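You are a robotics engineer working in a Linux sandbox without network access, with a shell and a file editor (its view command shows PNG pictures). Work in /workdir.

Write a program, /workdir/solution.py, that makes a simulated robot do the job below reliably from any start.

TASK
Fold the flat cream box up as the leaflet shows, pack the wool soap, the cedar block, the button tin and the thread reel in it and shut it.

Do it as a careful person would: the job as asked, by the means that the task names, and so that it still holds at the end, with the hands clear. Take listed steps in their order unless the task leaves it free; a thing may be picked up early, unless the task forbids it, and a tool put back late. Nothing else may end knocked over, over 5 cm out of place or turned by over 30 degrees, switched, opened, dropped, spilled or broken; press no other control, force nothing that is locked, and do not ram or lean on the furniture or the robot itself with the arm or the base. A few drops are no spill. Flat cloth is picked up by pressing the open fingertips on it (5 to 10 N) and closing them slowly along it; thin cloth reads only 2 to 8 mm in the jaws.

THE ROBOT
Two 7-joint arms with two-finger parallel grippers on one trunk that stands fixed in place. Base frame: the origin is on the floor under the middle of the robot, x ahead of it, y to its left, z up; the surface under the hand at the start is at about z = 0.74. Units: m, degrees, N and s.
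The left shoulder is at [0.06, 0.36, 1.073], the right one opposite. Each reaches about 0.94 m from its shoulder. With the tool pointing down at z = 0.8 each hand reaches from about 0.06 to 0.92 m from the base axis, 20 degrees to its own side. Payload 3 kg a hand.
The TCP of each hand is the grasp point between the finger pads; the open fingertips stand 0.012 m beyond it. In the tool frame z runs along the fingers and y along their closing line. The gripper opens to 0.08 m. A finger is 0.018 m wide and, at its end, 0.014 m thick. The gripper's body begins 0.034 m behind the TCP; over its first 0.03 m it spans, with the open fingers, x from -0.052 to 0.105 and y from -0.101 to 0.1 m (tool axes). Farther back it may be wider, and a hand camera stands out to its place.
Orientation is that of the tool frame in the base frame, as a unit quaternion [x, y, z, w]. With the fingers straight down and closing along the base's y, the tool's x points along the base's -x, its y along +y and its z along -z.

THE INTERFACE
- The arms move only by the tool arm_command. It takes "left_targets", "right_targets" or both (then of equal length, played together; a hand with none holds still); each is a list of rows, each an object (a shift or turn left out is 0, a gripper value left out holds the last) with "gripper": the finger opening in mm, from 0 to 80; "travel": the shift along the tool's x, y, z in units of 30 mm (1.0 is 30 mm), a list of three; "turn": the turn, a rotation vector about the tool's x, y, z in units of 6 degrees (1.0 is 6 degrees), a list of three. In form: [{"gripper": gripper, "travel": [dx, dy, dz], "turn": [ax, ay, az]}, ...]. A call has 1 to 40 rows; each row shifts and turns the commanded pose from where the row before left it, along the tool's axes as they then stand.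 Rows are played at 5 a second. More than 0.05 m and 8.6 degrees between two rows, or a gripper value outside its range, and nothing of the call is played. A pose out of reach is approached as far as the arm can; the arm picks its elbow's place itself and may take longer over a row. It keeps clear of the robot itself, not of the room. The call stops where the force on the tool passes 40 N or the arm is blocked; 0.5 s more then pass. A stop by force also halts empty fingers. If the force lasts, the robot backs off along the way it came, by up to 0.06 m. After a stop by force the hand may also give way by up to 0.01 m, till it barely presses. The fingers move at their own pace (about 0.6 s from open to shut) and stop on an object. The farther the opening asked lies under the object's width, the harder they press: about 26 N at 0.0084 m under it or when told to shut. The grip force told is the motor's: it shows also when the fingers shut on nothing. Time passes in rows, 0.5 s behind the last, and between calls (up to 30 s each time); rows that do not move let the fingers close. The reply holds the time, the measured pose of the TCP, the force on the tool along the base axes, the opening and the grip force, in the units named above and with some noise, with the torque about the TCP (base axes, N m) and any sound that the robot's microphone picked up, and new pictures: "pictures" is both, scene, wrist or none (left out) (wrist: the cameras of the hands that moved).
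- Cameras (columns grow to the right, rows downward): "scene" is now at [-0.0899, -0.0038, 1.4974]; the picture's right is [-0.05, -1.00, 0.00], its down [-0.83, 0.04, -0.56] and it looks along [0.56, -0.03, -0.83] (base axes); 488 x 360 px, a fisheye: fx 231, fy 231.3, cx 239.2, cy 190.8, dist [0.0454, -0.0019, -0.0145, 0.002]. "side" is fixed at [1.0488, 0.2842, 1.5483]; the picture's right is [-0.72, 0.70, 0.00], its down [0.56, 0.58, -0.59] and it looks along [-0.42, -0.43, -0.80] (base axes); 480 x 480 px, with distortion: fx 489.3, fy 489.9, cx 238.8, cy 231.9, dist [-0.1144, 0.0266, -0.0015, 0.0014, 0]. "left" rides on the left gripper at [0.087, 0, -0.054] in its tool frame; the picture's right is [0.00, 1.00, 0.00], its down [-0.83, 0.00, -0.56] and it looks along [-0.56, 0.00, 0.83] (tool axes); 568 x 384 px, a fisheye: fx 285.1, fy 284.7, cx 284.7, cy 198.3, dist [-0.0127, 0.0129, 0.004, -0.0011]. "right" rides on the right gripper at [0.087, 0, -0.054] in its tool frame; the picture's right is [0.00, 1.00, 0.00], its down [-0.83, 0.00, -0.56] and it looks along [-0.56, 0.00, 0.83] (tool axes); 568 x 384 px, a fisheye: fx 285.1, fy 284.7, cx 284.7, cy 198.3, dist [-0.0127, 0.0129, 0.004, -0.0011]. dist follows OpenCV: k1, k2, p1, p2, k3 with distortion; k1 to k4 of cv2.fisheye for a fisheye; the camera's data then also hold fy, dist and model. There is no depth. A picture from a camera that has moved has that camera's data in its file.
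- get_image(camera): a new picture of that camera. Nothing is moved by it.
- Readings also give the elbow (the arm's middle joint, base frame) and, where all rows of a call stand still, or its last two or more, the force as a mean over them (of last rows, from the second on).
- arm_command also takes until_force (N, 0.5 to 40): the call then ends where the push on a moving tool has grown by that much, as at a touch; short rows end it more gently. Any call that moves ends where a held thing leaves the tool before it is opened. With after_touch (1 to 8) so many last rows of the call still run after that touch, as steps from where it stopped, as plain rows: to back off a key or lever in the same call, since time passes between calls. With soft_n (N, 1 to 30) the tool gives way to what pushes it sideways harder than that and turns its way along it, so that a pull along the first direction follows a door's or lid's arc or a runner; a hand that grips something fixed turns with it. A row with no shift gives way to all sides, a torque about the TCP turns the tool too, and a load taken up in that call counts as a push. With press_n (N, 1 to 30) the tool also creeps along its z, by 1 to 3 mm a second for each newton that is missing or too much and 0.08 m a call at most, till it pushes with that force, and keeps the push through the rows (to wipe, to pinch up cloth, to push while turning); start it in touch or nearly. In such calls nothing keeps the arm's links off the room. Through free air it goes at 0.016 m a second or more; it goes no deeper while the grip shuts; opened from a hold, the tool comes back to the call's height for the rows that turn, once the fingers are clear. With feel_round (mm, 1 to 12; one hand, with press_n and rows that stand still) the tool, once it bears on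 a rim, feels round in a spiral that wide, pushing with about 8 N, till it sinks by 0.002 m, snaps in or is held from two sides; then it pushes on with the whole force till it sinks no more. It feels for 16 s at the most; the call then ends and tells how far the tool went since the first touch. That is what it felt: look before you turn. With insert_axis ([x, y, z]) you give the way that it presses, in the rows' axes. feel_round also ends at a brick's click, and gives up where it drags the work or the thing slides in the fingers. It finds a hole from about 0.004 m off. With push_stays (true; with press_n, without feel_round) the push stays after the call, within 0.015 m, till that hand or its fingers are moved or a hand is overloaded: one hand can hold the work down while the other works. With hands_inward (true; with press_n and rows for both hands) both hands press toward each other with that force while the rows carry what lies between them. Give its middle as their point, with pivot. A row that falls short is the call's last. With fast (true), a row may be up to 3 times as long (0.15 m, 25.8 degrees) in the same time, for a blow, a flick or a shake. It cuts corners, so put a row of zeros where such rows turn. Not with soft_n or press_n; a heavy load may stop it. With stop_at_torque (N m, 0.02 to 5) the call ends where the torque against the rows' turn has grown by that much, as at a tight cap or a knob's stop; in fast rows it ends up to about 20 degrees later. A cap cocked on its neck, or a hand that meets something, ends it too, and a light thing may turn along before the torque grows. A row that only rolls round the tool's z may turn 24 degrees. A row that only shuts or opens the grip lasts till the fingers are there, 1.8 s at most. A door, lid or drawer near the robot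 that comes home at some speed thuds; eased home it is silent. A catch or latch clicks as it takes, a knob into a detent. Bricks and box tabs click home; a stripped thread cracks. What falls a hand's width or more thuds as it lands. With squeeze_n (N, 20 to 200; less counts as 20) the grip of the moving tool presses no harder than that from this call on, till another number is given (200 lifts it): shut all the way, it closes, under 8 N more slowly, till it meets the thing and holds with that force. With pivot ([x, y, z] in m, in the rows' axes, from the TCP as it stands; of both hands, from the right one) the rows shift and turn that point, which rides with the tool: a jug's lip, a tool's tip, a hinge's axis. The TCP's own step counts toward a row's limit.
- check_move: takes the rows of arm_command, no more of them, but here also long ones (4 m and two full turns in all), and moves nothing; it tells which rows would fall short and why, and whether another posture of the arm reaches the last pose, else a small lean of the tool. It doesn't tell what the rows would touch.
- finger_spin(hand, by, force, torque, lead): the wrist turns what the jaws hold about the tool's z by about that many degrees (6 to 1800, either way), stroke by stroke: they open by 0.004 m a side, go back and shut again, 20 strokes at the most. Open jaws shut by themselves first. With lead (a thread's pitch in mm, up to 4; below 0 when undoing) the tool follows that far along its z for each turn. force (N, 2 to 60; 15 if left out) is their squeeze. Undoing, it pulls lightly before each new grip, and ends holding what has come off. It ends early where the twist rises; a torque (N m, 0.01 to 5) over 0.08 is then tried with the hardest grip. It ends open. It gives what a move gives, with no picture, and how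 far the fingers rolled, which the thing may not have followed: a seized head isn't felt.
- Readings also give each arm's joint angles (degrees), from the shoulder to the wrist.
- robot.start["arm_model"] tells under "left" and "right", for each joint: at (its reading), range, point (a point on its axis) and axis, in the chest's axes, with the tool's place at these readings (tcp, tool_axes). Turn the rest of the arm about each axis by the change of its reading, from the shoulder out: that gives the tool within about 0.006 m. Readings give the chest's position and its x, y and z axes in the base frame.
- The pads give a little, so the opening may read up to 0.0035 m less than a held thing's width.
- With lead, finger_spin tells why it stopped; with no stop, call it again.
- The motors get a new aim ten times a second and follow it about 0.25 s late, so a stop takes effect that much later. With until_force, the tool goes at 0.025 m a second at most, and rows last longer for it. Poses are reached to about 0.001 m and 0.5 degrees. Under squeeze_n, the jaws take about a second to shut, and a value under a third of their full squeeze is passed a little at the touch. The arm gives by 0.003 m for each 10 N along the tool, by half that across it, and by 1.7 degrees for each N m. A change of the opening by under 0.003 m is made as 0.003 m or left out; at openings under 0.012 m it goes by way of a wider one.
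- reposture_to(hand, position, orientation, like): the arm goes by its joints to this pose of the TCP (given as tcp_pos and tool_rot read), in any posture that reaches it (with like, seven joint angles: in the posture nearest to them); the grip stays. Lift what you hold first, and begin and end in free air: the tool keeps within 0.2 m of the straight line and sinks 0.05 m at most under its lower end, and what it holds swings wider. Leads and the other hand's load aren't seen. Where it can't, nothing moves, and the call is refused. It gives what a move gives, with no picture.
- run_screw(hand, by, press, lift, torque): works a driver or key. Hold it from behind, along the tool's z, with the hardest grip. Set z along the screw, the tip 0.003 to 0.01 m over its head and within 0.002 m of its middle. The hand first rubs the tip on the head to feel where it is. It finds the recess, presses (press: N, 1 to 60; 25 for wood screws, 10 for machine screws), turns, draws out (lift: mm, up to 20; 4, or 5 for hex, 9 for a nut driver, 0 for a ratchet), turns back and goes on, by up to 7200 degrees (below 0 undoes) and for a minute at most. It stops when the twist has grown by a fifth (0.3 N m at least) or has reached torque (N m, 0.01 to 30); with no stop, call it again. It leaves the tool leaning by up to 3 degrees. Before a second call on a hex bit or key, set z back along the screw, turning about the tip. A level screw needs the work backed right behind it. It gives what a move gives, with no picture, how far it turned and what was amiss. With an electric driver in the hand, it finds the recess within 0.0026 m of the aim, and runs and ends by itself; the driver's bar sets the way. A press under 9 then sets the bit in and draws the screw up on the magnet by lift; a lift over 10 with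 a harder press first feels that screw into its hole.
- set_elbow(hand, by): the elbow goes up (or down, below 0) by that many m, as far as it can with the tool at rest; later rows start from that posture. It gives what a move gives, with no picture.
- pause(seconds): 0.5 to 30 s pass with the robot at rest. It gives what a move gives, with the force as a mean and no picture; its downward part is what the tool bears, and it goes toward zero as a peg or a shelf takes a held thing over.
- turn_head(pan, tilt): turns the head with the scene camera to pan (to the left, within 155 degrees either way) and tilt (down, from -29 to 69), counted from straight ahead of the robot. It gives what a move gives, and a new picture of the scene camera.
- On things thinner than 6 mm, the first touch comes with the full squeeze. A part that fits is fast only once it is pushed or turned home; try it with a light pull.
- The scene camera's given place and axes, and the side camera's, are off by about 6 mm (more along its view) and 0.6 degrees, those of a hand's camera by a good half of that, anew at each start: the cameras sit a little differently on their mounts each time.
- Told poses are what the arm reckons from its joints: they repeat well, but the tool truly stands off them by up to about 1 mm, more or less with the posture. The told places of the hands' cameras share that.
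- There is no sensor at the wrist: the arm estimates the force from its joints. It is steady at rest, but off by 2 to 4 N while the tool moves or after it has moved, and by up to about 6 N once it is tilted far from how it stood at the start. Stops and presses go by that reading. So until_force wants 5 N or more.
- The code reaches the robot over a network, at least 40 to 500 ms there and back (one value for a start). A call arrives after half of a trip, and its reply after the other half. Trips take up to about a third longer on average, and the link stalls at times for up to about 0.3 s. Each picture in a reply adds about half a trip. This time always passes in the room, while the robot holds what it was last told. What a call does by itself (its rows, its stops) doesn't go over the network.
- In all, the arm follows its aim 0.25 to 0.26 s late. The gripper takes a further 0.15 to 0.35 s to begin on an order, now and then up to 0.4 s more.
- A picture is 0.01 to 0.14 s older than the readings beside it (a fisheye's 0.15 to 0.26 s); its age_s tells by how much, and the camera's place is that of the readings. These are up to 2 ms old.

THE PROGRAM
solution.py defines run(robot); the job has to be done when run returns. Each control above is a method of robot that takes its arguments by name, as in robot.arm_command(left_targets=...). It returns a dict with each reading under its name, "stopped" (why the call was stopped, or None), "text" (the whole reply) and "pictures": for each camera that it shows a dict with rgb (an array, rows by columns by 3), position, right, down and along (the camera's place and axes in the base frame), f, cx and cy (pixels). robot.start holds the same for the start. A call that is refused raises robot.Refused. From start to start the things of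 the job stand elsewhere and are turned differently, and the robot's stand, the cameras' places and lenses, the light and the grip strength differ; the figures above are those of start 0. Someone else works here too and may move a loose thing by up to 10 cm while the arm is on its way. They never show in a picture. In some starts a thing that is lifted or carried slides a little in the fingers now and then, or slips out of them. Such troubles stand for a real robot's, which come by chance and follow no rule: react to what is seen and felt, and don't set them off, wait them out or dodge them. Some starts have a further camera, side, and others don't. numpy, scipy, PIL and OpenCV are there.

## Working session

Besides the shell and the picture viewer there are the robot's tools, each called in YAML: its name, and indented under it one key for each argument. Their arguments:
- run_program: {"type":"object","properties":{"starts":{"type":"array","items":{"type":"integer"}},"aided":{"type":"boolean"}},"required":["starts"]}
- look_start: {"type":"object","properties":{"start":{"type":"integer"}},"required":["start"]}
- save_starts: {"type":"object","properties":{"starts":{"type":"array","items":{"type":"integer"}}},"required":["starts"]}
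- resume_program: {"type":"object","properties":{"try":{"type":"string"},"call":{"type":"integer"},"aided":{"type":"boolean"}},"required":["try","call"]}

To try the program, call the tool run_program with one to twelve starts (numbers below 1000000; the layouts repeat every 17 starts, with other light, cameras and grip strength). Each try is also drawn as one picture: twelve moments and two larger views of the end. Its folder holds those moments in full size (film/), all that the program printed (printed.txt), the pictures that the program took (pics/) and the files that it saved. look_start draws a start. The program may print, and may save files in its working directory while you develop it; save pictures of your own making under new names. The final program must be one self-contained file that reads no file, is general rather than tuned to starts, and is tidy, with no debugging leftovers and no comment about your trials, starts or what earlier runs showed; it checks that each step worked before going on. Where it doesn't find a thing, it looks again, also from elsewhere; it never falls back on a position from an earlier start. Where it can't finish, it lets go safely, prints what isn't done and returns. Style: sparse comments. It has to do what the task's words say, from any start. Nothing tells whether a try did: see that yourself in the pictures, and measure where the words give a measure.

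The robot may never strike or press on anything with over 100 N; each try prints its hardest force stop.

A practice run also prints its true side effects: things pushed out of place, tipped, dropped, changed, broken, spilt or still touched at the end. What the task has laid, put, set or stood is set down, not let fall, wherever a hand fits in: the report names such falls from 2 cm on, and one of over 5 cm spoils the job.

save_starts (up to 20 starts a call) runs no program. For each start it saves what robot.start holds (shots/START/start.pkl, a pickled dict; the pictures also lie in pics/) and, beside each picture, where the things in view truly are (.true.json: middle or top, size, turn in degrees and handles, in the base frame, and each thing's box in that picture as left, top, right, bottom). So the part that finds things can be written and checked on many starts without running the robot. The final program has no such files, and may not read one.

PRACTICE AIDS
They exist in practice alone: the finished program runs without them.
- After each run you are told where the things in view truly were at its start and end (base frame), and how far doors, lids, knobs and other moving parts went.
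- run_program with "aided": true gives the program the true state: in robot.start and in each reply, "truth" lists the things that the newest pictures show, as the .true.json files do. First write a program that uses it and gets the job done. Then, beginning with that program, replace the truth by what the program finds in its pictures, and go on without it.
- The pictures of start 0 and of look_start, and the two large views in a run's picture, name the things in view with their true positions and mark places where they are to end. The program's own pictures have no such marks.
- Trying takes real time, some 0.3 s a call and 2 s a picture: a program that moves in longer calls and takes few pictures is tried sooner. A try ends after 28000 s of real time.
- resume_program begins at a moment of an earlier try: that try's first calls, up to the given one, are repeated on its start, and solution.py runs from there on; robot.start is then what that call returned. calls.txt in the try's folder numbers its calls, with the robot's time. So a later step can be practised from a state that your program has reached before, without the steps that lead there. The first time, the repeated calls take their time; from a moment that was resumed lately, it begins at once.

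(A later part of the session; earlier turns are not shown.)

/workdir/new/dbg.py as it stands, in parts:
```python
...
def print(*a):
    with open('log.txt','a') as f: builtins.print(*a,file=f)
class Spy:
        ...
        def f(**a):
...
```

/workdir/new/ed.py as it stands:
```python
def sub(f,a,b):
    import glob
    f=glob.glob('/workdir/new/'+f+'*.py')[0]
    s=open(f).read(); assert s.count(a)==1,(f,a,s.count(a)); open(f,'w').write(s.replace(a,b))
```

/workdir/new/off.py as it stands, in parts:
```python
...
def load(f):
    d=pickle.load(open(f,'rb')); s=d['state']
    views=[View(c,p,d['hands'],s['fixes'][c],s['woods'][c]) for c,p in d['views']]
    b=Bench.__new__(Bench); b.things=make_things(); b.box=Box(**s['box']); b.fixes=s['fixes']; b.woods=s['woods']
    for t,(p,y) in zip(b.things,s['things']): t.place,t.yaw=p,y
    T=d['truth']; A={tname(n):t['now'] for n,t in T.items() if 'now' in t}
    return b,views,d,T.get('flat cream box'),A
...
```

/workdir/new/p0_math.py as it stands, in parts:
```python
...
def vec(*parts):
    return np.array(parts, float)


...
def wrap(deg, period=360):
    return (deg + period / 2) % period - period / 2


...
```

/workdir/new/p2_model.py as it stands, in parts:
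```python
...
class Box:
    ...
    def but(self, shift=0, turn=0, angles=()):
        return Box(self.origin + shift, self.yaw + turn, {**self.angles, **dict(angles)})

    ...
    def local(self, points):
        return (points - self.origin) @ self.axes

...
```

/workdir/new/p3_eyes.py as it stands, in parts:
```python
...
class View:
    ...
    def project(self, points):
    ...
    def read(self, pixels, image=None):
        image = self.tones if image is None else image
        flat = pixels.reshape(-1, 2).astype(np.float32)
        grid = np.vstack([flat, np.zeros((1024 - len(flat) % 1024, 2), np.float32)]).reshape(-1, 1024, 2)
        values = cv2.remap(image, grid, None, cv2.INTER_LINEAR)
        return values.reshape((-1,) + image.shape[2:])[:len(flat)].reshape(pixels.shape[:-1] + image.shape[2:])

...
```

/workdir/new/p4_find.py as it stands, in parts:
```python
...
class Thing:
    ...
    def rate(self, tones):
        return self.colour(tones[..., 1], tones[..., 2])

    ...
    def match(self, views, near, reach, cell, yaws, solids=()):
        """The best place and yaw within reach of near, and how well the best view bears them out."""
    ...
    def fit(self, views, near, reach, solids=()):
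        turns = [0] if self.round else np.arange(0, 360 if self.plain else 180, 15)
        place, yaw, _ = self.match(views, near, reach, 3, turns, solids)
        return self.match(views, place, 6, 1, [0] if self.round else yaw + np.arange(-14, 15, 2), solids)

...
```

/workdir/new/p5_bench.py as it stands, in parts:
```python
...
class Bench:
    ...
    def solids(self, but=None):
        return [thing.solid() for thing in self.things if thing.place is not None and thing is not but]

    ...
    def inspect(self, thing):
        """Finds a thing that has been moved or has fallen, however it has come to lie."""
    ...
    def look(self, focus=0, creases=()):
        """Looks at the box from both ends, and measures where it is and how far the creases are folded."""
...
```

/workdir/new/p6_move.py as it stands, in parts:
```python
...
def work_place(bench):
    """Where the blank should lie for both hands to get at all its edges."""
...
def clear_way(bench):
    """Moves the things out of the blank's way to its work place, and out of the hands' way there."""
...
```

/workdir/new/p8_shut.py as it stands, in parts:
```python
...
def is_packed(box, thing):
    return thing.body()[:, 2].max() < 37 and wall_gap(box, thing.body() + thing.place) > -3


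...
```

View /tmp/a.png

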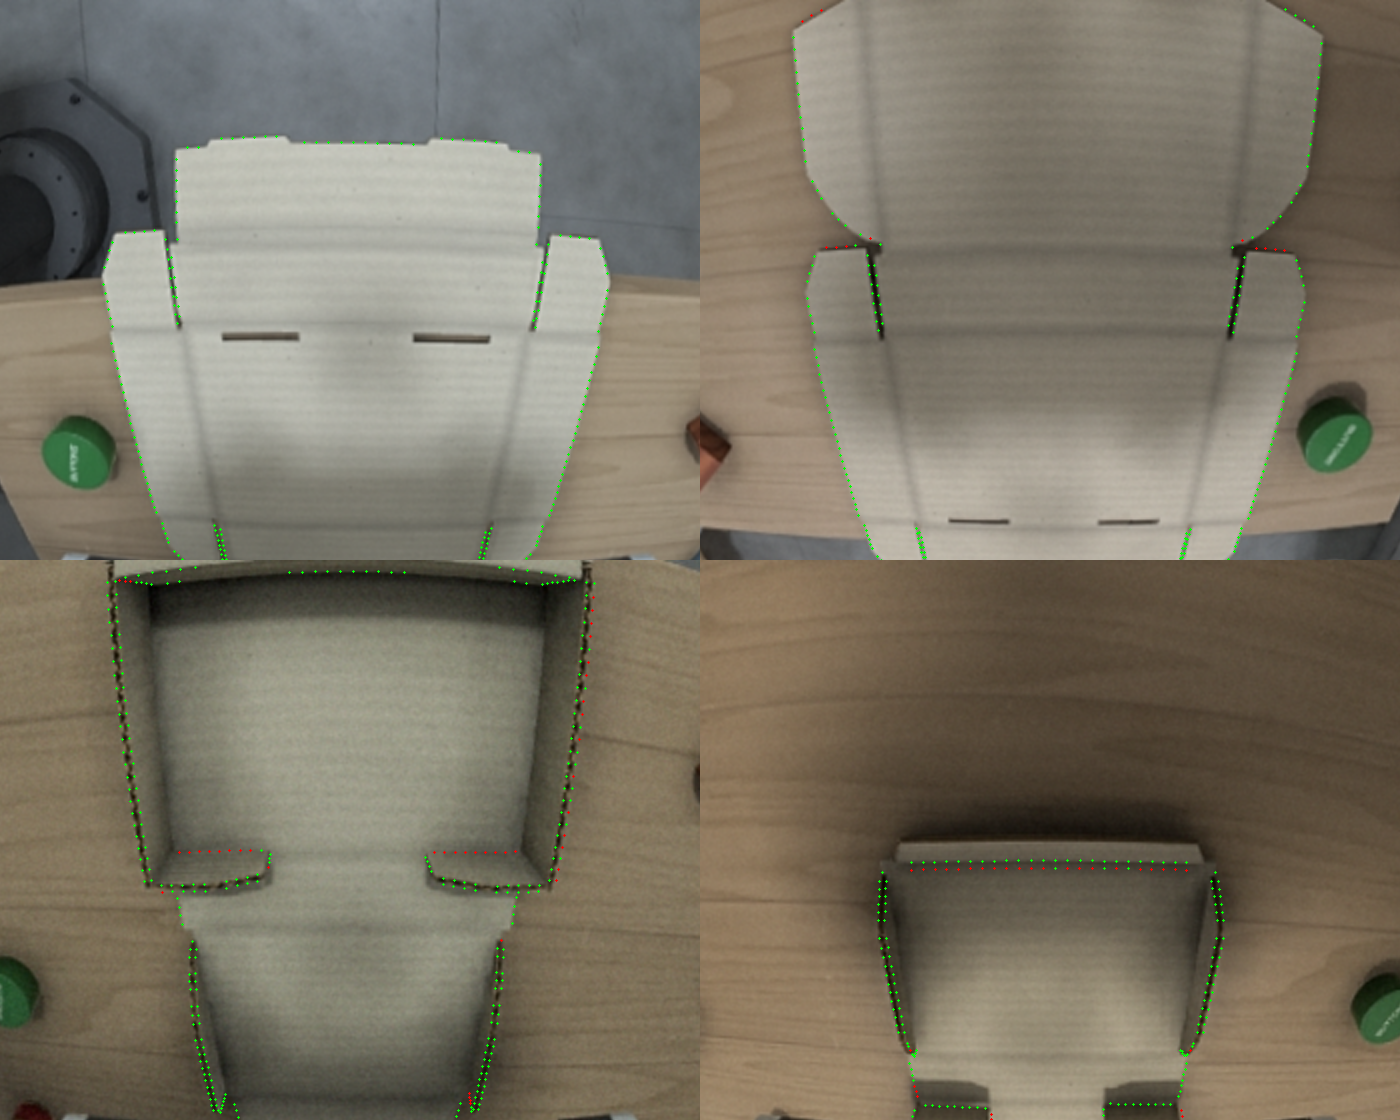

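```bash
cd /workdir/new && python3 - <<'E'
from ed import sub
sub('p5','''    def survey(self):''','''    def notice_moves(self, views, things):
        """Those of the things that the views show somewhere else than before, found anew."""
        moved = []
        for thing in things:
            before = thing.place
            place, _, quality = thing.fit(views, before, 110, self.solids(thing) + self.box.solids())
            if not thing.tip and quality > thing.sure and np.linalg.norm(place - before) > 14:
                self.inspect(thing)
                moved.append(thing)
        return moved

    def survey(self):''')
sub('p5','''            before = thing.place
            place, _, quality = thing.fit(views, before, 110, self.solids(thing) + self.box.solids())
            if not thing.tip and quality > thing.sure and np.linalg.norm(place - before) > 14:''','''            place, _, quality = thing.fit(views, thing.place, 110, self.solids(thing) + self.box.solids())
            if not thing.tip and quality > thing.sure and np.linalg.norm(place - thing.place) > 14:''')
sub('p6','''def clear_way(bench):
    """Moves the things out of the blank's way to its work place, and out of the hands' way there."""
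    goal = work_place(bench)
''','''def clear_way(bench, goal, things):
    """Moves the things out of the box's way to goal, and out of the hands' way there."""
''')
sub('p6',"in_way = [thing for thing in bench.things if","in_way = [thing for thing in things if")
sub('p6','''    clear_way(bench)
    for _ in range(9):
        bench.look(55)
        goal = work_place(bench)
        if clear_way(bench):
''','''    clear_way(bench, work_place(bench), bench.things)
    for _ in range(9):
        bench.notice_moves(bench.look(55), bench.things)
        goal = work_place(bench)
        if clear_way(bench, goal, bench.things):
''')
sub('p7','''            bench.look(focus, creases if count else ())
''','''            moved = bench.notice_moves(bench.look(focus, creases if count else ()), unpacked(bench))
            if moved:
                clear_way(bench, bench.box, moved)
                bench.look(focus)
''')
sub('p7',"{name: (0, 108), **ears}","{name: (0, 0.66 * top), **ears}")
sub('p8','''def is_astray(''','''def unpacked(bench):
    return [thing for thing in bench.things if not is_packed(bench.box, thing)]


def is_astray(''')
sub('p8',"        left = [thing for thing in bench.things if not is_packed(bench.box, thing)]\n","        left = unpacked(bench)\n")
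sub('p8','''        views = bench.look(40, {'back wall': (21, 54)})
''','''        views = bench.look(40, {'back wall': (21, 54)})
        bench.notice_moves(views, unpacked(bench))
''')
E
cat > o11.py <<'E'
exec(open('off.py').read())
import time, multiprocessing
F=sorted(f for p in sys.argv[1:] for f in glob.glob(f'/workdir/runs/{p}*/look_*.pkl'))
def one(f):
    b,views,d,t,A=load(f); out=''
    if not t: return ''
    b.box=b.box.but(1000*vec(*t['centre'][:2],0)-b.box.origin*(1,1,0),wrap(t['yaw']-b.box.yaw),A); t0=time.time()
    for th in unpacked(b):
        place,_,q=th.fit(views,th.place,110,b.solids(th)+b.box.solids()); T=d['truth'].get(th.name)
        flag=q>th.sure and np.linalg.norm(place-th.place)>14; real=T and np.linalg.norm(1000*vec(*T['centre'][:2])-th.place[:2])
        if flag or real and real>14: out+='%s %s flag %d q%.2f d%.0f real %s at %s\n'%(f[18:-4],th.name[-4:],flag,q,np.linalg.norm(place-th.place),real and round(real),b.box.local(1000*vec(*T['centre']) if T else place)[:2].round())
    return out
t0=time.time()
for r in multiprocessing.Pool(2).imap(one,F): print(r,end='')
print(len(F),time.time()-t0)
E
OMP_NUM_THREADS=1 timeout 570 python3 o11.py 122 120
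```

```text
start66/look_162 reel flag 1 q0.19 d56 real 1 at [-186.  244.]
start66/look_186 reel flag 1 q0.19 d48 real 1 at [-182.  248.]
start66/look_209 reel flag 1 q0.20 d58 real 1 at [-181.  248.]
start66/look_235 reel flag 1 q0.19 d47 real 1 at [-181.  248.]
start66/look_238 soap flag 1 q0.43 d17 real 3 at [-273.  201.]
start66/look_238 reel flag 1 q0.19 d20 real 1 at [-181.  248.]
start66/look_259 soap flag 1 q0.45 d18 real 3 at [-272.  202.]
start66/look_300 soap flag 1 q0.44 d18 real 3 at [-272.  200.]
start66/look_379 reel flag 1 q0.17 d116 real 1 at [-179.  246.]
start66/look_451 reel flag 1 q0.28 d114 real 1 at [-166.  278.]
start66/look_473 reel flag 1 q0.23 d112 real 1 at [-166.  278.]
start66/look_495 reel flag 1 q0.23 d111 real 1 at [-166.  278.]
start66/look_517 reel flag 1 q0.23 d112 real 1 at [-166.  278.]
start66/look_539 reel flag 1 q0.24 d112 real 1 at [-166.  278.]
start66/look_550 reel flag 1 q0.23 d112 real 1 at [-166.  278.]
start67/look_054 soap flag 1 q0.87 d52 real 51 at [-188.  -73.]
start70/look_522  tin flag 1 q0.73 d92 real 97 at [135. 285.]
start83/look_059  tin flag 1 q0.91 d56 real 55 at [199.  56.]
start83/look_143 reel flag 1 q0.21 d89 real 1 at [-188.  250.]
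start83/look_167 reel flag 1 q0.21 d89 real 1 at [-188.  251.]
start83/look_192 reel flag 1 q0.21 d84 real 1 at [-188.  251.]
start83/look_245 reel flag 1 q0.20 d56 real 1 at [-188.  251.]
start83/look_266 reel flag 1 q0.21 d50 real 1 at [-188.  251.]
start60/look_445  tin flag 1 q0.89 d82 real 82 at [133.  29.]
start61/look_127  tin flag 1 q0.92 d71 real 71 at [156.   9.]
start61/look_143  tin flag 1 q0.92 d67 real 67 at [162.   9.]
start61/look_159  tin flag 1 q0.93 d64 real 64 at [167.  10.]
start61/look_175  tin flag 1 q0.92 d59 real 60 at [175.  11.]
start61/look_199  tin flag 1 q0.91 d60 real 60 at [176.  14.]
start61/look_223  tin flag 1 q0.92 d59 real 60 at [177.  12.]
start61/look_245  tin flag 1 q0.92 d59 real 60 at [177.  12.]
start61/look_270  tin flag 1 q0.91 d60 real 60 at [177.  11.]
start61/look_273  tin flag 1 q0.89 d60 real 60 at [177.  11.]
start61/look_294  tin flag 1 q0.90 d60 real 60 at [178.  12.]
start61/look_335  tin flag 1 q0.89 d60 real 60 at [179.  11.]
start61/look_340  tin flag 1 q0.91 d59 real 60 at [179.  11.]
start61/look_361  tin flag 1 q0.91 d59 real 60 at [179.  10.]
start61/look_385  tin flag 1 q0.91 d59 real 60 at [179.   6.]
start61/look_410  tin flag 1 q0.91 d59 real 60 at [180.   6.]
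start61/look_436  tin flag 1 q0.91 d59 real 60 at [181.   9.]
start61/look_460  tin flag 1 q0.91 d59 real 60 at [181.   9.]
start61/look_488  tin flag 1 q0.92 d59 real 60 at [181.   8.]
start61/look_512  tin flag 1 q0.91 d59 real 60 at [181.   8.]
start61/look_537  tin flag 1 q0.91 d59 real 60 at [181.   8.]
start61/look_547  tin flag 1 q0.91 d59 real 60 at [181.   8.]
start62/look_083 reel flag 1 q0.26 d114 real 4 at [229. 266.]
start62/look_108 reel flag 1 q0.26 d114 real 4 at [230. 267.]
start62/look_132 reel flag 1 q0.27 d114 real 4 at [230. 267.]
start62/look_156 reel flag 1 q0.26 d114 real 4 at [231. 267.]
start62/look_181 reel flag 1 q0.26 d114 real 4 at [231. 267.]
start62/look_184 reel flag 1 q0.31 d114 real 4 at [231. 267.]
start62/look_205 reel flag 1 q0.31 d114 real 4 at [232. 267.]
start62/look_254 reel flag 1 q0.31 d114 real 4 at [230. 266.]
start63/look_070 reel flag 1 q0.28 d113 real 3 at [163. 273.]
start63/look_079 reel flag 1 q0.24 d109 real 3 at [160. 284.]
start63/look_083 reel flag 1 q0.31 d112 real 3 at [160. 284.]
start63/look_107 reel flag 1 q0.31 d112 real 3 at [162. 284.]
start63/look_131 reel flag 1 q0.31 d112 real 3 at [162. 285.]
start63/look_153 reel flag 1 q0.31 d112 real 3 at [163. 284.]
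start63/look_179 reel flag 1 q0.31 d112 real 3 at [164. 285.]
start63/look_182 reel flag 1 q0.32 d119 real 3 at [164. 285.]
start63/look_204 reel flag 1 q0.32 d120 real 3 at [164. 285.]
start63/look_248 reel flag 1 q0.32 d119 real 3 at [166. 284.]
start63/look_342 soap flag 1 q0.69 d68 real 67 at [-293.   61.]
start63/look_342 reel flag 1 q0.28 d112 real 3 at [167. 282.]
start63/look_377 reel flag 1 q0.28 d112 real 3 at [167. 282.]
start63/look_405 reel flag 1 q0.28 d111 real 3 at [167. 281.]
start63/look_427 reel flag 1 q0.28 d111 real 3 at [167. 281.]
start63/look_451 reel flag 1 q0.28 d111 real 3 at [167. 281.]
start63/look_472 reel flag 1 q0.21 d120 real 3 at [168. 281.]
start64/look_267 reel flag 1 q0.33 d121 real 0.0 at [199. -99.]
start64/look_292 reel flag 1 q0.33 d121 real 0.0 at [199. -99.]
start64/look_316 reel flag 1 q0.33 d124 real 0.0 at [ 200. -100.]
start64/look_342 reel flag 1 q0.33 d122 real 0.0 at [ 201. -100.]
start65/look_108  tin flag 1 q0.89 d59 real 61 at [179.  86.]
start65/look_132  tin flag 1 q0.90 d60 real 61 at [181.  83.]
start65/look_154  tin flag 1 q0.91 d60 real 61 at [181.  83.]
start65/look_180  tin flag 1 q0.90 d60 real 61 at [181.  83.]
start65/look_183  tin flag 1 q0.91 d60 real 61 at [181.  83.]
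start65/look_205  tin flag 1 q0.91 d60 real 61 at [182.  84.]
start65/look_246  tin flag 1 q0.91 d60 real 61 at [183.  83.]
start65/look_251  tin flag 1 q0.92 d62 real 61 at [183.  83.]
start65/look_275  tin flag 1 q0.92 d62 real 61 at [183.  82.]
start65/look_300  tin flag 1 q0.92 d62 real 61 at [183.  82.]
start65/look_300 reel flag 1 q0.19 d111 real 4 at [179. 241.]
start65/look_326  tin flag 1 q0.92 d62 real 61 at [184.  81.]
start65/look_326 reel flag 1 q0.17 d140 real 4 at [180. 240.]
start65/look_330  tin flag 1 q0.91 d61 real 61 at [184.  81.]
start65/look_330 reel flag 1 q0.22 d136 real 4 at [180. 240.]
start65/look_357  tin flag 1 q0.90 d61 real 61 at [182.  84.]
start65/look_379  tin flag 1 q0.90 d61 real 61 at [182.  84.]
start65/look_400  tin flag 1 q0.89 d61 real 61 at [182.  84.]
start65/look_410  tin flag 1 q0.90 d61 real 61 at [182.  84.]
start68/look_446 reel flag 1 q0.33 d78 real 2 at [133. 254.]
start68/look_473 reel flag 1 q0.27 d87 real 2 at [133. 254.]
start83/look_235 reel flag 1 q0.21 d91 real 1 at [-182.  247.]
start83/look_238 soap flag 1 q0.43 d16 real 6 at [-273.  200.]
start83/look_295 soap flag 1 q0.43 d16 real 6 at [-271.  199.]
start83/look_368 reel flag 1 q0.17 d108 real 1 at [-180.  246.]
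start83/look_395 reel flag 1 q0.16 d108 real 1 at [-180.  246.]
start83/look_445 reel flag 1 q0.30 d100 real 1 at [-180.  246.]
356 71.78892350196838
```

```bash
cd /workdir/new && cat > o12.py <<'E'
exec(open('off.py').read())
from PIL import Image
rows=[]
for f in sys.argv[1:]:
    b,views,d,t,A=load(f'/workdir/runs/{f}.pkl'); th=b.things[3]
    b.box=b.box.but(1000*vec(*t['centre'][:2],0)-b.box.origin*(1,1,0),wrap(t['yaw']-b.box.yaw),A); S=b.solids(th)+b.box.solids()
    place,_,q=th.fit(views,th.place,110,S)
    v=max(views,key=lambda v:th.match([v],place,1,1,[0],S)[2]); im=v.picture['rgb'].copy(); r=np.dstack([th.rate(v.tones-v.wood)*255]*3).astype(np.uint8)
    for i in (im,r): cv2.circle(i,tuple(map(int,v.project(place+10*Z))),25,(0,255,0),1)
    print(f,q,v.read(v.project(place+10*Z)[None])[0].round(2).tolist(),v.wood.round(2).tolist(), th.fit(views,th.place,6,S)[2])
    rows.append(np.vstack([im,r]))
Image.fromarray(np.hstack(rows)).resize((380*len(rows),514)).save('/tmp/a.png')
E
python3 o12.py 120_start66/look_162 120_start66/look_451 122_start62/look_184 122_start64/look_292 122_start68/look_446
```

```text
120_start66/look_162 0.18956056 [4.71999979019165, 0.15000000596046448, -0.20000000298023224] [4.61, 0.13, -0.22] 0.10283118
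120_start66/look_451 0.27930924 [4.610000133514404, 0.15000000596046448, -0.23000000417232513] [4.56, 0.15, -0.22] 0.23698309
122_start62/look_184 0.30606264 [4.070000171661377, -0.2800000011920929, -0.4399999976158142] [4.79, 0.16, -0.24] 6.1679057e-18
122_start64/look_292 0.33052906 [4.380000114440918, 0.07999999821186066, -0.18000000715255737] [4.66, 0.09, -0.17] 0.25455716
122_start68/look_446 0.33369938 [4.260000228881836, 0.12999999523162842, -0.17000000178813934] [4.79, 0.11, -0.15] 0.37964574
```

View /tmp/a.png

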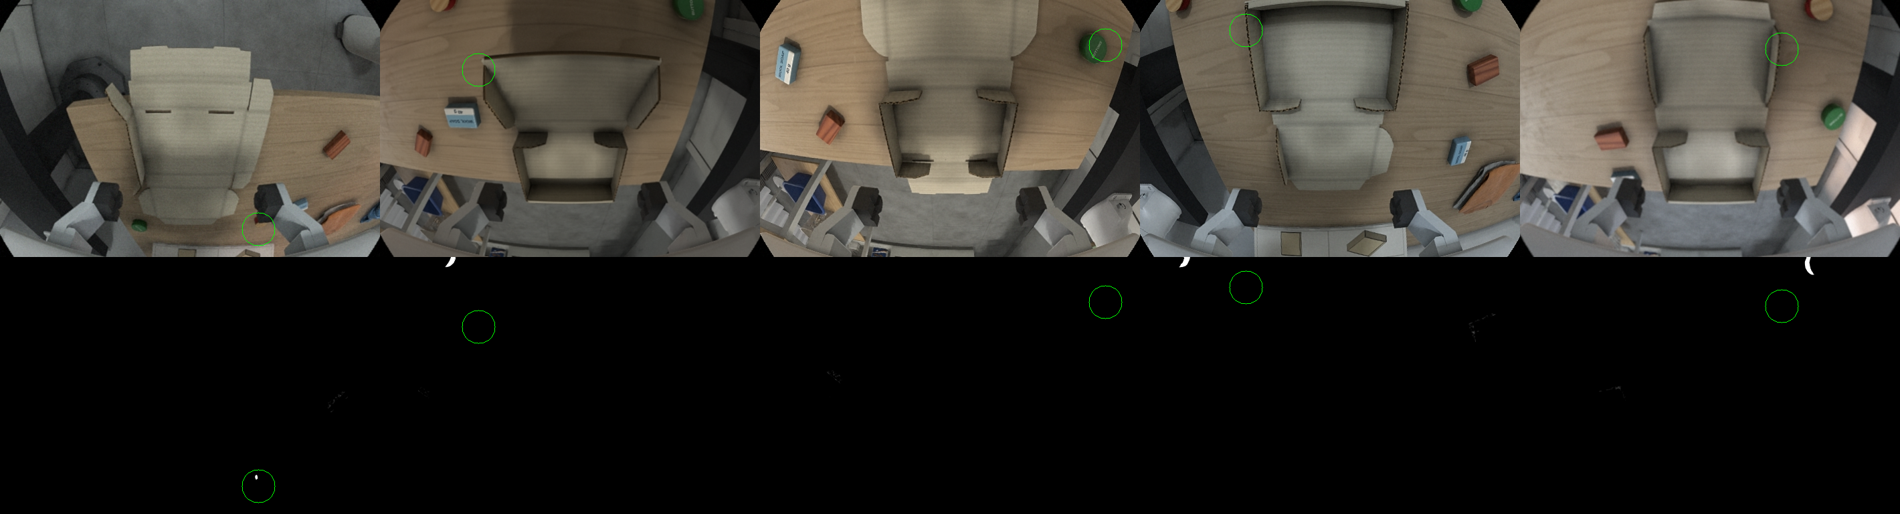

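```bash
cd /workdir/new && python3 - <<'E'
from ed import sub
sub('p4',"        scores, hints, weights = [], [], []\n","        scores, proofs, hints, weights = [], [], [], []\n")
sub('p4','''            rating = np.float32((np.maximum(self.rate(tones - view.wood), glare / 2) - 0.5) * seen)
''','''            colour = np.float32(self.rate(tones - view.wood) * seen)
            rating = np.float32((np.maximum(colour, glare / 2) - 0.5) * seen)
''')
sub('p4','''            hints.append(''','''            proofs.append(np.minimum(scores[-1], [2 * cv2.matchTemplate(colour, parts[0], cv2.TM_CCORR) for parts, _ in templates]))
            hints.append(''')
sub('p4','''        total = np.tensordot(weights, scores + 0.6 * np.array(hints), 1)
''','''        proof = np.max(proofs, 0)
        total = np.tensordot(weights, scores + 0.6 * np.array(hints) + (proof > self.sure / 2), 1)
''')
sub('p4',"yaws[k], max(score[k][i, j] for score in scores)","yaws[k], proof[k, i, j]")
E
OMP_NUM_THREADS=1 timeout 570 python3 o11.py 122 120 118| grep -v "start6[15].* tin"
```

```text
start59/look_339 soap flag 1 q0.73 d82 real 81 at [-183.  163.]
start73/look_056 reel flag 1 q0.49 d61 real 64 at [172. -13.]
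start66/look_238 soap flag 1 q0.43 d17 real 3 at [-273.  201.]
start66/look_259 soap flag 1 q0.45 d18 real 3 at [-272.  202.]
start66/look_300 soap flag 1 q0.44 d18 real 3 at [-272.  200.]
start67/look_054 soap flag 1 q0.87 d52 real 51 at [-188.  -73.]
start70/look_522  tin flag 1 q0.73 d92 real 97 at [135. 285.]
start83/look_059  tin flag 1 q0.91 d56 real 55 at [199.  56.]
start60/look_445  tin flag 1 q0.89 d82 real 82 at [133.  29.]
start63/look_342 soap flag 1 q0.69 d68 real 67 at [-293.   61.]
start83/look_238 soap flag 1 q0.43 d16 real 6 at [-273.  200.]
start83/look_295 soap flag 1 q0.43 d16 real 6 at [-271.  199.]
543 110.62329983711243
```

```bash
cd /workdir/new && python3 - <<'E'
from ed import sub
sub('p5',"np.linalg.norm(place - thing.place) > 14:","np.linalg.norm(place - thing.place) > 24:")
s=open('sm').read()
s=s.replace("""    for l in open(d+'/log.txt'):
""","""    L=open(d+'/log.txt').readlines(); key=lambda l:re.match(r'\\s*look (\\d+) ag=(\\S+)',l); best={}
    for i,l in enumerate(L):
        if key(l): best[key(l)[1]]=max(best.get(key(l)[1],('',0)),(key(l)[2],i))
    for l in [l for i,l in enumerate(L) if not key(l) or best[key(l)[1]][1]==i]:
""")
open('sm','w').write(s)
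E
./bld
```

```text
(no output)
```

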